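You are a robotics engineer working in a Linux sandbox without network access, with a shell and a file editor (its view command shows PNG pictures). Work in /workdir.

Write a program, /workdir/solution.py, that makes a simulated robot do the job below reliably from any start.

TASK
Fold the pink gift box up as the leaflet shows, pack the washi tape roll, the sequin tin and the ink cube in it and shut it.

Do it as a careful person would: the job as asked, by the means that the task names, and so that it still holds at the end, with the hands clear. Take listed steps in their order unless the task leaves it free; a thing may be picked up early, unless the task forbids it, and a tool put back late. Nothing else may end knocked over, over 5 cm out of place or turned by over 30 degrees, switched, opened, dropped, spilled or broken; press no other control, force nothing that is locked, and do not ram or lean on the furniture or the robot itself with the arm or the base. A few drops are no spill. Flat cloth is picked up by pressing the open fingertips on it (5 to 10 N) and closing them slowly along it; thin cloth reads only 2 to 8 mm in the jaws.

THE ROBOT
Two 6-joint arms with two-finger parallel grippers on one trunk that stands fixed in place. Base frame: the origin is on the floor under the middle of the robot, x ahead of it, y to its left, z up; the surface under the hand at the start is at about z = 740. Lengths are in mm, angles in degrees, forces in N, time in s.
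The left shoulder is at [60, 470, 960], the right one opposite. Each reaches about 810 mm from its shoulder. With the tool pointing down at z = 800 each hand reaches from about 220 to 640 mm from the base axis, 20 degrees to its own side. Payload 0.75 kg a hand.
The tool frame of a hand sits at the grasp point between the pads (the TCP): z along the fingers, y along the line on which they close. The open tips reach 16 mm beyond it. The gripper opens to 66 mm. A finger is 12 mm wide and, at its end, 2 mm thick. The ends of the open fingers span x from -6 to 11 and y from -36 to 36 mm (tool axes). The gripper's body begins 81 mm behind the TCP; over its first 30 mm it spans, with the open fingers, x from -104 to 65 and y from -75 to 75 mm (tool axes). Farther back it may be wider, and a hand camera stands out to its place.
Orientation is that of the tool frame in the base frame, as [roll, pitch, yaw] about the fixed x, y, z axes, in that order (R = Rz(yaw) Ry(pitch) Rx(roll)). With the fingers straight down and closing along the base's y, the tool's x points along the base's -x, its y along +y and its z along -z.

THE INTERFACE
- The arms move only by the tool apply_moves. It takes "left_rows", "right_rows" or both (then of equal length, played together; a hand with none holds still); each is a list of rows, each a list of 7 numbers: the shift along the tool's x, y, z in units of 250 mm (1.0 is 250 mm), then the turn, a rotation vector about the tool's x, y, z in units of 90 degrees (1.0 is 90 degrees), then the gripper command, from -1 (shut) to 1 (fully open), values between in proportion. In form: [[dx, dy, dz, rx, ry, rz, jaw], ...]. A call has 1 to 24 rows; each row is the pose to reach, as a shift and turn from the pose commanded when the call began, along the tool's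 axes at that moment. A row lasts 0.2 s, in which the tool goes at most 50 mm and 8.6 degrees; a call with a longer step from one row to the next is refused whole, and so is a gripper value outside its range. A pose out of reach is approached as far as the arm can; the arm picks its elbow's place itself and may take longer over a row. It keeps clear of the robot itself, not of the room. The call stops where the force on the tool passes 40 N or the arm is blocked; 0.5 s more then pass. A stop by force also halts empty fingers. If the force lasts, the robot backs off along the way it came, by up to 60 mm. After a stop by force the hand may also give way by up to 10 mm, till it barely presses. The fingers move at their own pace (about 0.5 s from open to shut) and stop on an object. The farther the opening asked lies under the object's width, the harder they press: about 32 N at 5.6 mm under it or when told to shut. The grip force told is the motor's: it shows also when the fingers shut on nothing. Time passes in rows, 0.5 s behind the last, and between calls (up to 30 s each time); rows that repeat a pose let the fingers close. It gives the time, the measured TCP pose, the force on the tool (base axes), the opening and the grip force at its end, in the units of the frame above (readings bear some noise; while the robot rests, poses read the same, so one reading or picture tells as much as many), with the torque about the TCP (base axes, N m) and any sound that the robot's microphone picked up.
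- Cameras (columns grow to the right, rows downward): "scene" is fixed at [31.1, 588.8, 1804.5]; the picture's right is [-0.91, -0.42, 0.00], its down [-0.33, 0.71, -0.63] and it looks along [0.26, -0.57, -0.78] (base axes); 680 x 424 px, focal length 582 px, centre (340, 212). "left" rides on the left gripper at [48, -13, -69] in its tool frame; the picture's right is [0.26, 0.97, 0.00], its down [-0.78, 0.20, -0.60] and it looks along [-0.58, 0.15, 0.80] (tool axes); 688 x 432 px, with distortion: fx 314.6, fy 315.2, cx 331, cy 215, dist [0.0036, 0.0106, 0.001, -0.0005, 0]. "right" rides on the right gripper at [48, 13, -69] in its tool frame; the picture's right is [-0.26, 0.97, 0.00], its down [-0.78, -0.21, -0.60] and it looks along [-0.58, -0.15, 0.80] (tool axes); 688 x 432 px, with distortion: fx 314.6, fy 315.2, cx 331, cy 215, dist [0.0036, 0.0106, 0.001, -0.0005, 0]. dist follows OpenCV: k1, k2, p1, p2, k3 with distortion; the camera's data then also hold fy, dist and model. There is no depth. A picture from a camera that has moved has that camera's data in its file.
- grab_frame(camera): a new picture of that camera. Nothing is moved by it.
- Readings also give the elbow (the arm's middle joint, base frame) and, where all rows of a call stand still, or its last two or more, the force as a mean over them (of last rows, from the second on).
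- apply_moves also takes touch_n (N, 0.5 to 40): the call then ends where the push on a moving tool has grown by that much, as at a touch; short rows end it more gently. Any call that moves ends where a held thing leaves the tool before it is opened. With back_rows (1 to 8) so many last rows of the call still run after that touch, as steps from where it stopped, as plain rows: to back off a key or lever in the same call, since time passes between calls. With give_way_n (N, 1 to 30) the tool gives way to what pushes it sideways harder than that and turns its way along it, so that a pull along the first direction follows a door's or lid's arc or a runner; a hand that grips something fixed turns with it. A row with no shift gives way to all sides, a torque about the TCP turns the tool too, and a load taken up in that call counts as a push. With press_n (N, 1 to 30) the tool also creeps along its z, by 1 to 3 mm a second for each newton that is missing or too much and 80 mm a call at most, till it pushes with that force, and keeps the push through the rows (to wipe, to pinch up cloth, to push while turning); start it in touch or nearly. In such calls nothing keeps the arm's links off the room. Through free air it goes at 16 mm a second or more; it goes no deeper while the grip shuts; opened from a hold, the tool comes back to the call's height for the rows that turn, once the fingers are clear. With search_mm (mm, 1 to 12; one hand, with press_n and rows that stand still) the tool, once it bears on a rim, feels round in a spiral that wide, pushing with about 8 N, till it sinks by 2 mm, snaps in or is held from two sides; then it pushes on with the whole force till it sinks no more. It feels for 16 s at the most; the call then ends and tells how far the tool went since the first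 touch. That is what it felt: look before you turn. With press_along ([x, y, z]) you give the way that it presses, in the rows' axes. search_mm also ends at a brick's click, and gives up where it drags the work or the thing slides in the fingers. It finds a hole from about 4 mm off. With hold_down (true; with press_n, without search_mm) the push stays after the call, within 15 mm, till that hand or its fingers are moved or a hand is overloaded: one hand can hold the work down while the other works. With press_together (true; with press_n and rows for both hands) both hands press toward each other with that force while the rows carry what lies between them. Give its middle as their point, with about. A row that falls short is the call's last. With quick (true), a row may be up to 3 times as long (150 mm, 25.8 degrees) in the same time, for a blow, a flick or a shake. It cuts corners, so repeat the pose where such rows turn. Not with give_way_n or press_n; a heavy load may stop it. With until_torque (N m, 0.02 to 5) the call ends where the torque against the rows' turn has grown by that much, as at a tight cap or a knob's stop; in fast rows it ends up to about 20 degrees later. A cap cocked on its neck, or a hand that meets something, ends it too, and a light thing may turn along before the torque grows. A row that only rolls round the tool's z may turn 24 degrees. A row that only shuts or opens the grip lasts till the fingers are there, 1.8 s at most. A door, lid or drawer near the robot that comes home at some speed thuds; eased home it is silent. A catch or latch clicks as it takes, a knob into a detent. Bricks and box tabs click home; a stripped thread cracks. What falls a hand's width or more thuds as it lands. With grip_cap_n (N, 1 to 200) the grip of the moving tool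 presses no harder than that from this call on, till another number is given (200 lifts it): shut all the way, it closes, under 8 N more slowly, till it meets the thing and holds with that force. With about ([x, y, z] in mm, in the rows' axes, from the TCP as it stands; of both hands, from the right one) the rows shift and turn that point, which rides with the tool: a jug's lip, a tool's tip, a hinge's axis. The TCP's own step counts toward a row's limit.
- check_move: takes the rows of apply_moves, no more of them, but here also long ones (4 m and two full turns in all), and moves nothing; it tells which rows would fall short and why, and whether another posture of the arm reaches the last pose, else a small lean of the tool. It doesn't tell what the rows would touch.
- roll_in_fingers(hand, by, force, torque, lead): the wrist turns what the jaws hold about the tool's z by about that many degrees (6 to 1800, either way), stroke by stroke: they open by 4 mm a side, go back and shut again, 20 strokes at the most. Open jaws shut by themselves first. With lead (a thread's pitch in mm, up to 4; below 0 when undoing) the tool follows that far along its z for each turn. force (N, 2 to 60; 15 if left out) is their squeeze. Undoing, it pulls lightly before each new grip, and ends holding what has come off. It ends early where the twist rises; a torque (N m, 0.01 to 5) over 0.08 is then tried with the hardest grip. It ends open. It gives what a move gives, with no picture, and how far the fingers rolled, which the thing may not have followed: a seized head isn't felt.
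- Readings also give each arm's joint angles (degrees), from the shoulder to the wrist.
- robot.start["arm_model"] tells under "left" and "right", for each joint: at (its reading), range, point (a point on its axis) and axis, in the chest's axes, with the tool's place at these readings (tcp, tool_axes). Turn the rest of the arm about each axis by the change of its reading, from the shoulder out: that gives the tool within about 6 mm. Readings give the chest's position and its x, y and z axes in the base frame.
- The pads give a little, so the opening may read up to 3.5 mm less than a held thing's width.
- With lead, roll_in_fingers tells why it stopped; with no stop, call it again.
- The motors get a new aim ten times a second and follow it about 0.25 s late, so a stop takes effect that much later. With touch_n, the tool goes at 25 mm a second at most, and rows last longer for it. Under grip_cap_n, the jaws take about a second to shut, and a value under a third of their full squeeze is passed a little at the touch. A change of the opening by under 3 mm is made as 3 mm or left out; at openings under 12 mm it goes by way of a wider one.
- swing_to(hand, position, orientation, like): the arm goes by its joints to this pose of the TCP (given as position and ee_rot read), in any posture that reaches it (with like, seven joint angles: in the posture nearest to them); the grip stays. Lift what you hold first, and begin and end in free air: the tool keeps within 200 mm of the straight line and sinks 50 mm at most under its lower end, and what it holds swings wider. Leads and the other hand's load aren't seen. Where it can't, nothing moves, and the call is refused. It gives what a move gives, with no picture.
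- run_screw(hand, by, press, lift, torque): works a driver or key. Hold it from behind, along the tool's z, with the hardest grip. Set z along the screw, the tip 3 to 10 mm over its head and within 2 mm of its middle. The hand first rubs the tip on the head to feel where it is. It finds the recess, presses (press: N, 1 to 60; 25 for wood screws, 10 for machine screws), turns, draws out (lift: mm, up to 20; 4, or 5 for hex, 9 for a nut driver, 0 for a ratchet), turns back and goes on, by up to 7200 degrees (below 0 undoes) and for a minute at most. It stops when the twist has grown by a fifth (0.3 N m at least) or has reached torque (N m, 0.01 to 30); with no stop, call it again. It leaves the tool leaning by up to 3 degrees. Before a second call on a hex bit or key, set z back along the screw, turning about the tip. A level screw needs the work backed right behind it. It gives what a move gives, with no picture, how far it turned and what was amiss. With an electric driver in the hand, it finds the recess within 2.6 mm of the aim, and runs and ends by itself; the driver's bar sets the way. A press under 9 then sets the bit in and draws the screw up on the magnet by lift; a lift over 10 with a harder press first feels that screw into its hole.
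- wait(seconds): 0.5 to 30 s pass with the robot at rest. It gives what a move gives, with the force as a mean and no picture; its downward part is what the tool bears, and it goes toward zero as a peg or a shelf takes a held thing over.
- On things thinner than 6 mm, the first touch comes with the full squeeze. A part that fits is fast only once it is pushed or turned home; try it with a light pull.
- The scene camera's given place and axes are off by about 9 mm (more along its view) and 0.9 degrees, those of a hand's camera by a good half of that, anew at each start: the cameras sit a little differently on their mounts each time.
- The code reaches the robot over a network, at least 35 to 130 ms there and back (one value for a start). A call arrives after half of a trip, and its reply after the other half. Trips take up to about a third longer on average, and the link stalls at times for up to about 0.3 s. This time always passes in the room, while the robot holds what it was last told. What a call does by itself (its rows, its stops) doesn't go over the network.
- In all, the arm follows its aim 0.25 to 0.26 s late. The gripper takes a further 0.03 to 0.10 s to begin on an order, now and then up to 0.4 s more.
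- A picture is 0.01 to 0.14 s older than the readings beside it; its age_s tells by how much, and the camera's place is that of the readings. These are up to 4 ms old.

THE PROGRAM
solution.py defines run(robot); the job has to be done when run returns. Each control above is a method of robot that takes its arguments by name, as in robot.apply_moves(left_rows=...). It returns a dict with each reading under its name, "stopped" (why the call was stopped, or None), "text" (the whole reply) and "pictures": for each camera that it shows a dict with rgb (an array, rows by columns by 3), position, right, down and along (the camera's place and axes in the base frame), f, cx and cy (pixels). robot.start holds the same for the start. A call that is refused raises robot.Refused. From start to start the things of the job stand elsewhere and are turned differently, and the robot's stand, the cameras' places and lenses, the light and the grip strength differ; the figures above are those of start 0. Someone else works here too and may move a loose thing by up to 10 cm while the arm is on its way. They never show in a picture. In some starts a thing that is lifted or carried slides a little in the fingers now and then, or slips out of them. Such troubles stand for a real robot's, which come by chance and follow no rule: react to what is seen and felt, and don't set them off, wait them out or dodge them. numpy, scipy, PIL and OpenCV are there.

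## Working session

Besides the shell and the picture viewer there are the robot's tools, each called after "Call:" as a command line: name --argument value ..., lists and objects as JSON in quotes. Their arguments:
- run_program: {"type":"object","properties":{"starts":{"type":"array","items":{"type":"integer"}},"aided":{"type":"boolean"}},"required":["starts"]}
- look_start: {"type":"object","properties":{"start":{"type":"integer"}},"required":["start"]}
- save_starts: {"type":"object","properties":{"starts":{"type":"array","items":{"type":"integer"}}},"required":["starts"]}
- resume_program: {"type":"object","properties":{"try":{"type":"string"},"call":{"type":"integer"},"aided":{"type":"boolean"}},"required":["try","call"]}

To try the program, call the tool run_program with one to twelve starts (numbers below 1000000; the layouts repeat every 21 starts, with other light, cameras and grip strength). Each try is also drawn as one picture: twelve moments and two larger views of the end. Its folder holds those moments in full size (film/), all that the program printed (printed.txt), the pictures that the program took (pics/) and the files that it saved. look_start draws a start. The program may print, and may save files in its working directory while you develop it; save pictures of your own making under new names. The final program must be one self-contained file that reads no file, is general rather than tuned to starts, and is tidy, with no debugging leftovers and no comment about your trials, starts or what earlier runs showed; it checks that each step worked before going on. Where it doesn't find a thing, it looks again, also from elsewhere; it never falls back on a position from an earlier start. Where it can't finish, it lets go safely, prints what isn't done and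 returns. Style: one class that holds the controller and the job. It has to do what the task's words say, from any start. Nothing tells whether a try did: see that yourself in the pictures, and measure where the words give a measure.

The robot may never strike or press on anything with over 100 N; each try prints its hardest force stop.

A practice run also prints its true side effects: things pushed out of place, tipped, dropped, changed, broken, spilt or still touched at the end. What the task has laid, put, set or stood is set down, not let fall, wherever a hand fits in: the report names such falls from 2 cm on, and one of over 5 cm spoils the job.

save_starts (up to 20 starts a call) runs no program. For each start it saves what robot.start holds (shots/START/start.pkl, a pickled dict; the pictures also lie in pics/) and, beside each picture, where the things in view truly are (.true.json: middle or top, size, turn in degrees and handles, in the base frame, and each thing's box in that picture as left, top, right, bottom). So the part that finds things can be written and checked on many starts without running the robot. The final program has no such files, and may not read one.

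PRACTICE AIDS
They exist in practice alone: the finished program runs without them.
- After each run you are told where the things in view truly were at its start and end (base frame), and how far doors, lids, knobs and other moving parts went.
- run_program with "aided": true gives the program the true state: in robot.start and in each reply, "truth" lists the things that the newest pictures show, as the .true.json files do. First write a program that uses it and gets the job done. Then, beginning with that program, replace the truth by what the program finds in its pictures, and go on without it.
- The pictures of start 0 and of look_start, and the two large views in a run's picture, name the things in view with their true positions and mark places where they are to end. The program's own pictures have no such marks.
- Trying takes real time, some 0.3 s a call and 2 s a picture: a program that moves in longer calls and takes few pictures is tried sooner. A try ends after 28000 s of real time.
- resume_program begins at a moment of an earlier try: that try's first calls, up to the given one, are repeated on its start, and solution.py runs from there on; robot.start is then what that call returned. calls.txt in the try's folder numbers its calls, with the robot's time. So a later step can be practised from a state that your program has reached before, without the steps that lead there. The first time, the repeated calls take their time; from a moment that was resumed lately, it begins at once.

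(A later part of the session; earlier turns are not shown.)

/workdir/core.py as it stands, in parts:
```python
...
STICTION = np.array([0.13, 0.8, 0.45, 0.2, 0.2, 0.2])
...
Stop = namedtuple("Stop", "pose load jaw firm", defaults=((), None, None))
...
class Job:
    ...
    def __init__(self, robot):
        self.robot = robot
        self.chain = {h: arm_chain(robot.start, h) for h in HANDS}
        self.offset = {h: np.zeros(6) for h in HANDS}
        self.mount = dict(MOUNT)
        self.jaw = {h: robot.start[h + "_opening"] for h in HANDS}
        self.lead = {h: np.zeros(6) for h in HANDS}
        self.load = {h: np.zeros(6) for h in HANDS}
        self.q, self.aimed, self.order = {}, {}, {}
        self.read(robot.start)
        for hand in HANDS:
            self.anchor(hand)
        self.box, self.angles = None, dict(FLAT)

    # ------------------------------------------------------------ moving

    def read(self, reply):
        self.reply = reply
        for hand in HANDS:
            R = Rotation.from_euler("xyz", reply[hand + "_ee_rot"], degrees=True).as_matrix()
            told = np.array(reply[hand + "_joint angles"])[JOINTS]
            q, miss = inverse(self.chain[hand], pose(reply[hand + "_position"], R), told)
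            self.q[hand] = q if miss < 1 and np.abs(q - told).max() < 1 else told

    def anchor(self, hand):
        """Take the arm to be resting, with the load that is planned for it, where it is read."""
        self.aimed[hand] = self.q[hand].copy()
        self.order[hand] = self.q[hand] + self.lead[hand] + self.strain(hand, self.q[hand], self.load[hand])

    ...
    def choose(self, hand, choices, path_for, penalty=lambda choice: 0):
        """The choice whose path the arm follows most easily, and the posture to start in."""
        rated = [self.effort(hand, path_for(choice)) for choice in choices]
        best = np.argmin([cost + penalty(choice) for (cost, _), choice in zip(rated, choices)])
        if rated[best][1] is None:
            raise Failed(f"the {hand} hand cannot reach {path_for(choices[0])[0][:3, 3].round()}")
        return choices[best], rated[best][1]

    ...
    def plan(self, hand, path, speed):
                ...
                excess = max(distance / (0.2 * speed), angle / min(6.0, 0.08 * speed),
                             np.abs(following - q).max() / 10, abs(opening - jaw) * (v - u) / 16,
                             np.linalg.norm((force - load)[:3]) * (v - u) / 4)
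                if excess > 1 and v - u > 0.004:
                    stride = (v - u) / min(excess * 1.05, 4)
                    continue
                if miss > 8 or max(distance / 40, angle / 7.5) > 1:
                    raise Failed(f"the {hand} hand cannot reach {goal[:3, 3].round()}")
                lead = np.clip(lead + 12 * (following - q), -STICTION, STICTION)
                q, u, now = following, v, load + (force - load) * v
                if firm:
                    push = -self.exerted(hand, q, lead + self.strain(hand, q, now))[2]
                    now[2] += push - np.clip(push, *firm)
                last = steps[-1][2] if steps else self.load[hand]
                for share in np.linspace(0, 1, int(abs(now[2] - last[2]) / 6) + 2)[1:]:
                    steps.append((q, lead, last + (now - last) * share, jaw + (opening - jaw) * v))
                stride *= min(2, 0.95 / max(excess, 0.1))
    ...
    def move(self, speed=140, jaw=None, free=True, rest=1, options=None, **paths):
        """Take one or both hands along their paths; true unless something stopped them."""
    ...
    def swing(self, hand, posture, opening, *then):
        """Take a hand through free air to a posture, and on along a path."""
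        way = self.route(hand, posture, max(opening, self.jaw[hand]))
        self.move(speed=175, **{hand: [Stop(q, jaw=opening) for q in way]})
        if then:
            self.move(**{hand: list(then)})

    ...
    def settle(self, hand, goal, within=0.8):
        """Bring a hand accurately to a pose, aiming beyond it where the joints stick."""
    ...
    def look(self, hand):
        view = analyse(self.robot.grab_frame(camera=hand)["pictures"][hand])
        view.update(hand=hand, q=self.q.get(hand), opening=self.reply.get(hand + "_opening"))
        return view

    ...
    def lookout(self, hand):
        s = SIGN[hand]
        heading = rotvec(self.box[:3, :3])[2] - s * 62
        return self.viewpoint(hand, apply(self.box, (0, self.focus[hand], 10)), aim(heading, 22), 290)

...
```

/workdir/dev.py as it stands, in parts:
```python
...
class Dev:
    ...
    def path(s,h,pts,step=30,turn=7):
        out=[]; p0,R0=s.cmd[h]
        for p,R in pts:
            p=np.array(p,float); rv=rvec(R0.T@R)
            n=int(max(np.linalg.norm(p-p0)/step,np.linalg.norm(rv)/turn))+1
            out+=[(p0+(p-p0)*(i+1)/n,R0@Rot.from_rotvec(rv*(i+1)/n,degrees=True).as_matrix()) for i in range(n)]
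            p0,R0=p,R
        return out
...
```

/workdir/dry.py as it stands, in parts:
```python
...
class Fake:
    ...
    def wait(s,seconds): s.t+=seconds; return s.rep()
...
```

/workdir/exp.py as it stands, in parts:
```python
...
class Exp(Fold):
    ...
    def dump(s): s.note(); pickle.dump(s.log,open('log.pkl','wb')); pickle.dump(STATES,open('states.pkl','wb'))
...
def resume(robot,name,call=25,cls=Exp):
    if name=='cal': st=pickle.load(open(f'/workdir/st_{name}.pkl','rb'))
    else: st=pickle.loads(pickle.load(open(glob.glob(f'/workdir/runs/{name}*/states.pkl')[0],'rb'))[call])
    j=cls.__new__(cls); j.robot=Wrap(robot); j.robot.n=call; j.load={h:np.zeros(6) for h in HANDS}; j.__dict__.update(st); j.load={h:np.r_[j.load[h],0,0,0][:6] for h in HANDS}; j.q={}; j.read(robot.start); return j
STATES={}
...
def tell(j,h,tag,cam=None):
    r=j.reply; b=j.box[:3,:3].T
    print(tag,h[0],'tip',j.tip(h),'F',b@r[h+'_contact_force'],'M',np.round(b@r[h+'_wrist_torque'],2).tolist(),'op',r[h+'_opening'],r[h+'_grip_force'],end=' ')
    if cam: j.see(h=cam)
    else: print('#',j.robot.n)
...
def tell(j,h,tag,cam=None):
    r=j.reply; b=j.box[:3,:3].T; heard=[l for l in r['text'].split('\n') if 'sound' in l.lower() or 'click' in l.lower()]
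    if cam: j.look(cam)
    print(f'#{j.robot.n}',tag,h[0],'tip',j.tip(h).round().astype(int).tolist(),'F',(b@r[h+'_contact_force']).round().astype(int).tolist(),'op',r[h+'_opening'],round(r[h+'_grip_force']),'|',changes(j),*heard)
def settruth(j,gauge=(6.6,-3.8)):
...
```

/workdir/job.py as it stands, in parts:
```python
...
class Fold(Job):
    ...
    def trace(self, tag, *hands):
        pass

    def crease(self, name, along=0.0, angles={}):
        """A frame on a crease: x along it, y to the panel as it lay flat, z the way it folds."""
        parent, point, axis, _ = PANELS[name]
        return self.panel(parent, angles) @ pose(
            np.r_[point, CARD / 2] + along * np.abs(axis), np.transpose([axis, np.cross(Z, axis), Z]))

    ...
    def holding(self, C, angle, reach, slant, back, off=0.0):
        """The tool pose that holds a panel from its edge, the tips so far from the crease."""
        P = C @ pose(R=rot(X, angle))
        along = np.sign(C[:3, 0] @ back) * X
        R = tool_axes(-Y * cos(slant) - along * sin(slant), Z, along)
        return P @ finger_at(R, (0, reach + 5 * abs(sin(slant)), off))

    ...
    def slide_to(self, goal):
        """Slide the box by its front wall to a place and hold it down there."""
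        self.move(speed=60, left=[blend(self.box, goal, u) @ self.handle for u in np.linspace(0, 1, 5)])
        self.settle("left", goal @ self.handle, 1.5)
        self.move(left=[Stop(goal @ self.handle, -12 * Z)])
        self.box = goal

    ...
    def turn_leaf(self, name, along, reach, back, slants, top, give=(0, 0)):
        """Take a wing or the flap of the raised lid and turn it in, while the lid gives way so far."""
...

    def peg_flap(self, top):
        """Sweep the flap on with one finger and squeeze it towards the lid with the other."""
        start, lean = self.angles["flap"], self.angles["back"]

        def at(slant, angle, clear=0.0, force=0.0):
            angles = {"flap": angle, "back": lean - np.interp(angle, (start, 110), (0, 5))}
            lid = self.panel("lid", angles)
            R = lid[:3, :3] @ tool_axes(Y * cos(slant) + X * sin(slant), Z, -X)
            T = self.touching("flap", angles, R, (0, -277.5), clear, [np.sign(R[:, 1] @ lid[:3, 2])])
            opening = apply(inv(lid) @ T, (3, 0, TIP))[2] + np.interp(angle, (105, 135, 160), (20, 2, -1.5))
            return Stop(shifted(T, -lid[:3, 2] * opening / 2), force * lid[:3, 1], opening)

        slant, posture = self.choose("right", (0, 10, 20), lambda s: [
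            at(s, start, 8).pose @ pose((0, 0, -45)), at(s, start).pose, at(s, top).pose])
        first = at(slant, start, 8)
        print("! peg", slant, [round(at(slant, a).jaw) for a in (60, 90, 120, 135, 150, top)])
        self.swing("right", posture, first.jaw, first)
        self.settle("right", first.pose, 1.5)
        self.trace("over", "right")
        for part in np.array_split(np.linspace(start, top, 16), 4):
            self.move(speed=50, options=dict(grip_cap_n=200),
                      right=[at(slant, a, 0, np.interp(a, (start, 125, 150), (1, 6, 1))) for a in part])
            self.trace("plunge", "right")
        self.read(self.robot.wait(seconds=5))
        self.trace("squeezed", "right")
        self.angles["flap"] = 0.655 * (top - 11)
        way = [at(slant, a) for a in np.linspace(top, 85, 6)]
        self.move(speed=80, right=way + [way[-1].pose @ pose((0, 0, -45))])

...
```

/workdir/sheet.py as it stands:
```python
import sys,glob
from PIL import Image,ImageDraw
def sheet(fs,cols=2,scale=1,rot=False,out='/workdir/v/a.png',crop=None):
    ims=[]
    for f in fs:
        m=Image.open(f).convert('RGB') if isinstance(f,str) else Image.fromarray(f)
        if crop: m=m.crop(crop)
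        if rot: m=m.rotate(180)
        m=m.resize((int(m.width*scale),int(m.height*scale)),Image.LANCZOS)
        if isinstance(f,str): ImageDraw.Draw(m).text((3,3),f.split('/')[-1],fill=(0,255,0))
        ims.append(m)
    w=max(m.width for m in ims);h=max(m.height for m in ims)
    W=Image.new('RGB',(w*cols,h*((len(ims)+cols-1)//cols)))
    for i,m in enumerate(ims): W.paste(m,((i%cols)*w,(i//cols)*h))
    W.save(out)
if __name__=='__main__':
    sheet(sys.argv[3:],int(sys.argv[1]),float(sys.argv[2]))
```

Call:
resume_program --try "068_start3" --call 397 --aided true

```text
start 3: the program crashed; ended at 936 s after 148 calls; force stops 1, the hardest at 45 N; side effects: gift box roll is still touched; gift box lid is still touched; picture: runs/069_start3/film.png
truly, at the start (base frame, mm): pink gift box middle [416.0, 35.0, 741.0], turned 179.0 degrees; washi tape roll middle [380.0, -333.0, 750.0], turned -89.0 degrees; pink gift box inside top [416.0, 33.0, 743.0], turned 179.0 degrees; sequin tin middle [453.0, -317.0, 750.0], turned -84.0 degrees; ink cube middle [537.0, -336.0, 750.0], turned -82.0 degrees; pink gift box right side middle [312.0, 37.0, 741.0], turned to 0.0 degrees (shut 90.0, open 0.0); price board middle [409.0, -487.0, 777.0], turned -90.0 degrees; ball nut middle [329.0, -455.0, 752.0], turned -90.0 degrees; pink gift box right front ear middle [314.0, 134.0, 741.0], turned to -0.0 degrees (shut 90.0, open 0.0); pink gift box lid flap middle [411.0, -233.0, 741.0], turned to 0.0 degrees (shut 90.0, open 0.0); pink gift box front wall middle [418.0, 129.0, 741.0], turned to -0.0 degrees (shut 90.0, open 0.0); pink gift box right back ear middle [310.0, -57.0, 741.0], turned to 0.0 degrees (shut 90.0, open 0.0); header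 sign middle [489.0, -487.0, 779.0], turned -90.0 degrees; pink gift box wall top middle [419.0, 155.0, 741.0], turned to -0.0 degrees (shut 90.0, open 0.0); pink gift box back wall middle [414.0, -59.0, 741.0], turned to -0.0 degrees (shut 90.0, open 0.0); stand post middle [574.0, -452.0, 835.0], turned -90.0 degrees
truly, at the end (base frame, mm): pink gift box middle [388.0, 33.0, 764.0], turned 170.0 degrees; pink gift box inside top [388.0, 32.0, 766.0], turned 170.0 degrees; ink cube middle [361.0, 66.0, 767.0], turned -10.0 degrees; pink gift box wall top middle [402.0, 111.0, 785.0], turned to 93.8 degrees (shut 90.0, open 0.0); pink gift box lid middle [390.0, 40.0, 861.0], turned to 41.9 degrees (shut 90.0, open 0.0); pink gift box front wall middle [401.0, 107.0, 763.0], turned to 90.2 degrees (shut 90.0, open 0.0); pink gift box inner wall middle [400.0, 101.0, 765.0], turned to 85.2 degrees (shut 90.0, open 0.0); pink gift box lid flap middle [400.0, 103.0, 875.0], turned to 100.3 degrees (shut 90.0, open 0.0); pink gift box left lid wing middle [471.0, 36.0, 847.0], turned to 77.5 degrees (shut 90.0, open 0.0); pink gift box back wall middle [378.0, -26.0, 808.0], turned to 91.3 degrees (shut 90.0, open 0.0); pink gift box left side middle [470.0, 27.0, 786.0], turned to 89.7 degrees (shut 90.0, open 0.0); pink gift box right side middle [309.0, 54.0, 786.0], turned to 89.8 degrees (shut 90.0, open 0.0); pink gift box left back ear middle [437.0, -25.0, 805.0], turned to 108.2 degrees (shut 90.0, open 0.0); pink gift box right back ear middle [323.0, -6.0, 805.0], turned to 108.7 degrees (shut 90.0, open 0.0); leaflet middle [712.0, -148.0, 873.0], turned -91.0 degrees
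truly, parts that move: pink gift box right side turns from 90 (shut) to 0 (open) degrees: 0 at the start, 0 to 91.6 on the way, 89.8 at the end; pink gift box right front ear turns from 90 (shut) to 0 (open) degrees: -0 at the start, -0 to 89.8 on the way, 89.6 at the end; pink gift box lid flap turns from 90 (shut) to 0 (open) degrees: 0 at the start, -3.5 to 171.1 on the way, 100.3 at the end; pink gift box front wall turns from 90 (shut) to 0 (open) degrees: -0 at the start, -0 to 90.6 on the way, 90.2 at the end; pink gift box right back ear turns from 90 (shut) to 0 (open) degrees: 0 at the start, 0 to 108.7 on the way, 108.7 at the end; pink gift box wall top turns from 90 (shut) to 0 (open) degrees: -0 at the start, -0 to 93.9 on the way, 93.8 at the end; pink gift box back wall turns from 90 (shut) to 0 (open) degrees: -0 at the start, -0 to 91.3 on the way, 91.3 at the end; pink gift box inner wall turns from 90 (shut) to 0 (open) degrees: 87.4 at the start, 85.2 to 87.4 on the way, 85.2 at the end
  13.])), ('sequin tin', array([ 127., -330.,   10.])), ('ink cube', array([ 213., -334.,   10.]))]
! pack (np.float64(35.4664051469124), 18) [ 17.8  17.7 115.5  12.6  30.8 -25.6]
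#490 gripped r tip [127, -329, 6] F [4, 2, -4] op 39.8 20 | 
#499 down r tip [32, 20, 8] F [-3, -6, 8] op 39.8 20 | 
[('washi tape roll', array([-25., -31.,  13.])), ('sequin tin', array([32., 16., 13.])), ('ink cube', array([ 213., -334.,   10.]))]
! pack (np.float64(7.999999999999993), 12) [15.5 31.1 90.7 -0.2 47.1  9.4]
#515 gripped r tip [216, -334, 6] F [-3, -1, 2] op 33.9 20 | 
#525 down r tip [-32, 29, 8] F [1, 1, 8] op 33.9 20 | 
[('washi tape roll', array([-25., -31.,  13.])), ('sequin tin', array([32., 16., 13.])), ('ink cube', array([-33.,  25.,  13.]))]
#529 peek r tip [-72, -223, 162] F [3, 4, -2] op 66.1 0 | 
SHUT 529
#536 lid r tip [0, -210, 94] F [-1, -1, -5] op 0.0 16 |  box(386, 30, -10, 1)
#538 lid r tip [1, -132, 147] F [2, -1, -4] op 0.0 16 | LID=12 BW=59
#540 lid r tip [1, -74, 153] F [-2, -5, 2] op 0.0 16 | LID=15 BW=78
#542 lid r tip [1, -7, 129] F [-2, -6, 1] op 0.0 16 | LID=36 BW=91 box(386, 30, -10, 3)
#544 lid r tip [2, 24, 132] F [-5, -11, 17] op 0.0 16 | RIM=94 LID=42 IN=85 fBE=99 box(387, 32, -10, 13)
STOP 545 stopped in row 5 (left hand): the force on the tool passed its limit at 45 N (the readings are from after the stop); the commanded pose is now the measured one []
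Traceback (most recent call last):
  File "solution.py", line 5, in run
    try: go(j)
         ~~^^^
  File "solution.py", line 21, in go
    peek('right'); print('SHUT',j.robot.n); j.hold_rim(20); j.shut_lid(); j.withdraw('left'); j.park('right'); peek('left'); j.park('left'); peek('right',-25)
                                                            ~~~~~~~~~~^^
  File "/workdir/job.py", line 462, in shut_lid
    self.move(speed=60, **{hand: [T]})
    ~~~~~~~~~^^^^^^^^^^^^^^^^^^^^^^^^^
  File "/workdir/exp.py", line 22, in move
    try: Job.move(s,*a,**k)
         ~~~~~~~~^^^^^^^^^^
  File "/workdir/core.py", line 179, in move
    raise Failed(self.reply["stopped"] or "a pose was out of reach")
core.Failed: stopped in row 5 (left hand): the force on the tool passed its limit at 45 N (the readings are from after the stop); the commanded pose is now the measured one
```

```bash
cd /workdir && head -36 runs/069_start3/printed.txt | cut -c1-150; python sheet.py 2 0.9 $(ls runs/069_start3/pics/*right.png | tail -2) $(ls runs/069_start3/film/*.png | tail -1)
```

```text
! flap 10 [ 16.4   3.3 123.8  61.2  45.5 -21.2]
#405 turned r tip [-9, -193, 144] F [-4, -4, 1] op 2.2 20 | FW=90 IN=87 FLAP=48 RIM=94 nFE=90 LID=11 nS=92 nW=80 fS=90 fW=79 nBE=94 box(404, 14, 1, 0)
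#407 turned r tip [-9, -223, 88] F [-4, -5, 2] op 2.2 20 | FLAP=107 LID=9
#411 peek r tip [-72, -225, 158] F [1, 0, 2] op 66.1 0 | FLAP=62 fBE=93 box(403, 14, 1, 0)
PEG 411
! peg 0 [44, 49, 37, 24, 17, 8]
#420 plunge r tip [-1, -207, 122] F [-1, -1, 2] op 48.4 0 | FLAP=87 fFE=90
#422 plunge r tip [-2, -202, 107] F [0, -2, 4] op 44.5 0 | FLAP=112
#424 plunge r tip [-1, -191, 104] F [-4, -5, 4] op 21.6 2 | FLAP=137 LID=12
#428 plunge r tip [3, -190, 96] F [-2, -1, 3] op 6.7 3 | FLAP=171 LID=9 box(404, 15, 2, 0)
#430 squeezed r tip [2, -190, 95] F [-1, -2, 2] op 7.8 2 | FLAP=169
#433 peek r tip [-72, -223, 159] F [6, 3, -1] op 66.1 0 | FLAP=100
  settle [-4.   2.1 -7.2] 0.6 [-0.13, -0.8, 0.45, -0.2, -0.2, 0.2]
  settle [-1.6  0.5 -3.1] 0.5 [0.13, 0.8, 0.45, -0.2, -0.2, 0.2]
  settle [-1.6  1.  -3.1] 0.6 [0.13, 0.8, -0.3, 0.2, 0.2, -0.2]
  settle [-1.9  1.4 -2.9] 0.8 [0.11, 0.8, 0.45, -0.2, -0.2, 0.2]
  settle [-2.  1. -3.] 1.1 [0.13, 0.8, 0.45, -0.2, -0.2, 0.2]
#443 peek l tip [-72, 103, 158] F [6, -4, -1] op 66.1 0 | LID=8 RIM=92 BW=30 box(385, 30, -10, 0)
PACK 444
! pack (np.float64(37.178608041721766), 12) [ 20.2   9.4 127.2   8.5  32.8 -21.7]
  settle [1.8 0.8 0.6] 0.3 [0.13, 0.8, 0.45, 0.2, -0.2, -0.2]
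  settle [-1.9 -0.9 -0.4] 0.4 [-0.13, 0.8, -0.45, 0.2, -0.2, -0.2]
  settle [1.9 1.  1.2] 0.4 [-0.13, -0.36, 0.45, 0.2, 0.2, -0.2]
  settle [-3.2 -1.2 -3.3] 0.8 [0.13, -0.8, -0.45, -0.2, -0.2, 0.2]
  settle [3.3 0.9 2.5] 0.8 [-0.13, 0.8, 0.45, 0.2, 0.2, -0.2]
  settle [4.6 0.8 4.2] 1.0 [-0.13, 0.8, 0.45, 0.2, -0.2, -0.2]
  settle [-3.8 -1.  -4.4] 1.0 [-0.13, -0.8, -0.45, 0.2, -0.2, -0.2]
  settle [4.  1.7 2.6] 0.9 [0.13, 0.8, 0.45, -0.2, 0.2, 0.2]
  settle [-3.6 -1.6 -3.4] 1.1 [0.13, -0.8, -0.45, 0.2, -0.2, 0.2]
  settle [3.1 1.6 3.5] 1.1 [0.13, 0.8, 0.45, -0.2, 0.2, -0.2]
#463 gripped r tip [64, -355, 9] F [-1, -2, 19] op 44.5 20 | 
  settle [1.3 1.7 4.2] 1.2 [0.13, 0.8, -0.45, 0.2, -0.2, -0.2]
  settle [-0.1  2.7  3.2] 0.6 [-0.13, -0.8, 0.45, 0.2, -0.2, -0.2]
  settle [ 0.8 -3.6 -3.7] 0.1 [0.13, -0.13, -0.45, 0.2, 0.2, 0.2]
#471 down r tip [-25, -22, 12] F [0, -3, 10] op 44.5 19 | 
[('washi tape roll', array([-25., -31.,  13.])), ('sequin tin', array([ 127., -330.,   10.])), ('ink cube', array([ 213., -334.,   10.]))]
```

View /workdir/v/a.png

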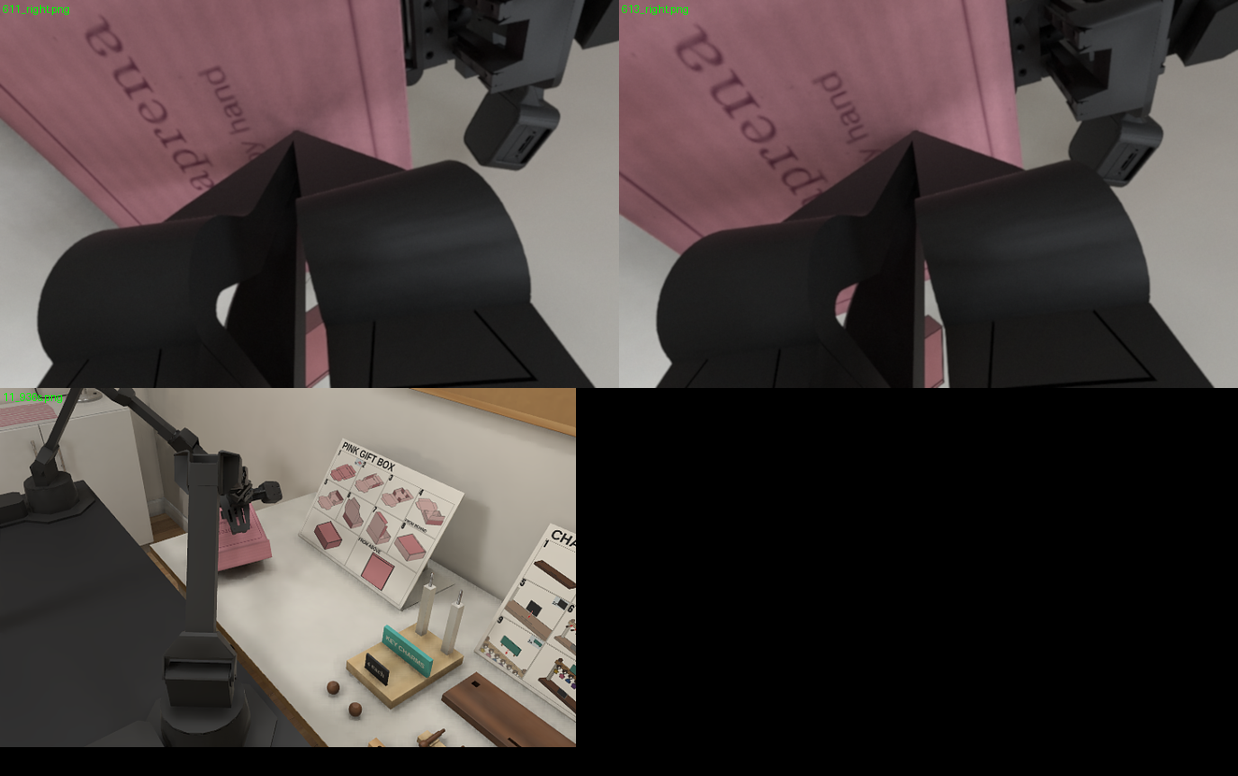

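```bash
cd /workdir
python - <<'E'
s=open('/workdir/job.py').read()
s=s.replace('''    def peg_flap(self''','''    def overbend(self, name, along, width, back, slants, top):
        """Hold a standing wing or flap between its edge and its crease and turn it well past upright."""
        C, start, rest = self.crease(name, along), self.angles[name], 0.655 * (top - 11)

        def held(slant, angle, out=0.0):
            return self.holding(C, angle - 95, -11, slant, back, width / 2 - 1) @ pose((0, 0, -out))

        slant, posture = self.choose("right", slants, lambda s: [held(s, start, 55), held(s, start), held(s, top)])
        print("!", name, slant, posture)
        self.swing("right", posture, width + 22, held(slant, start))
        self.settle("right", held(slant, start), 1.5)
        self.trace("around", "right")
        self.move(rest=5, options=dict(grip_cap_n=14), right=[Stop(held(slant, start), jaw=0)])
        self.trace("turned", "right")
        self.moving = (name,)
        for part in np.array_split(np.linspace(start, top, 12), 3):
            self.move(speed=90, right=[held(slant, a) for a in part])
            self.trace("turned", "right")
        self.read(self.robot.wait(seconds=5))
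        self.angles[name] = rest
        self.move(speed=90, right=[held(slant, a) for a in np.linspace(top, rest, 5)])
        self.move(right=[Stop(held(slant, rest), jaw=width + 22), held(slant, rest, 55)], jaw={"right": width})
        self.moving = ()

    def peg_flap(self''')
open('/workdir/job.py','w').write(s)
s=open('/workdir/core.py').read()
s=s.replace("lead = np.clip(lead + 12 * (following - q), -STICTION, STICTION)","lead = np.clip(lead + 12 * (following - q), -self.stiction[hand], self.stiction[hand])")
s=s.replace('''        self.load = {h''','''        self.stiction = {h: STICTION.copy() for h in HANDS}
        self.load = {h''')
s=s.replace('''            self.anchor(hand)
            self.move(speed=60, **{hand: [Stop(shifted(goal, beyond), self.load[hand])]})
''','''            self.anchor(hand)
            before = self.lead[hand]
            self.move(speed=60, free=False, **{hand: [Stop(shifted(goal, beyond), self.load[hand])]})
            if not self.load[hand].any():
                turned = np.abs(self.lead[hand] - before) > 1.4 * self.stiction[hand]
                overshoot = (self.q[hand] - self.aimed[hand]) * np.sign(self.lead[hand]) * turned
                self.stiction[hand] = np.clip(self.stiction[hand] - 0.35 * overshoot, 0.3 * STICTION, 1.5 * STICTION)
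                self.lead[hand] = np.clip(self.lead[hand], -self.stiction[hand], self.stiction[hand])
                self.anchor(hand)
''')
open('/workdir/core.py','w').write(s)
s=open('/workdir/exp.py').read()
s=s.replace("j.robot.n=call; ","j.robot.n=call; j.stiction={h:STICTION.copy() for h in HANDS}; ")
open('/workdir/exp.py','w').write(s)
E
cat > solution.py <<'E'
import sys; sys.path.insert(0,'/workdir')
from exp import *
def run(robot):
    j=resume(robot,'068',393)
    try: go(j)
    finally: j.dump()
def go(j):
    def peek(h,y=-120):
        j.focus=dict(left=0,right=y); j.swing(h,j.posture(h,j.lookout(h)),66); tell(j,h,'peek',h); settruth(j)
    loud=lambda t,*hs:[tell(j,k,t,k) for k in hs]
    j.trace=lambda t,*hs:loud(t,*hs) if t in('turned','plunge','squeezed','down','lid') else [j.look(h) for h in hs]
    peek('right')
    j.overbend('far wing',-195,37,-Y,(38,),157); peek('right')
    j.slide_to(on_table(450,10,8)); peek('right')
    j.overbend('near wing',-195,37,-Y,(38,),157); peek('right')
    j.slide_to(on_table(410,10,0)); peek('right')
    j.turn_leaf('flap',-10,14,-X,range(10,51,10),120,(12,12)); peek('right')
    j.overbend('flap',0,35,-X,(0,10,20,30),165); peek('right')
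E
python dry.py | grep -v "finger/[a-z ]*', [01])\]" | tail -19
```

```text
FAILED the right hand cannot reach [ 347. -190.  862.] 
! far wing 38 [11.8 49.1 77.2 63.1 94.8  4.4]
! slide_to:308 l [('finger/front', 0), ('finger/rim', 0), ('finger/inner', 0), ('finger/near front ear', 0), ('cam/near side', 0)]
! slide_to:310 l [('finger/front', 0), ('finger/rim', 0), ('finger/inner', 0), ('cam/near side', 2)]
! pose [ 346.8 -190.   862.1] z [0.67, 0.67, -0.31] wrist d 214 None
! pose [ 383.8 -153.2  844.8] z [0.67, 0.67, -0.31] wrist d 268 None
! pose [ 407.1 -150.6  844.2] z [0.38, -0.05, -0.92] wrist d 431 [ 50.3  25.5 100.5 -25.3  45.5 -48.5]
! limits [[-172.0, -101.0, 19.0, -172.0, -102.0, -172.0], [172.0, 67.0, 175.0, 172.0, 123.0, 172.0]]
```

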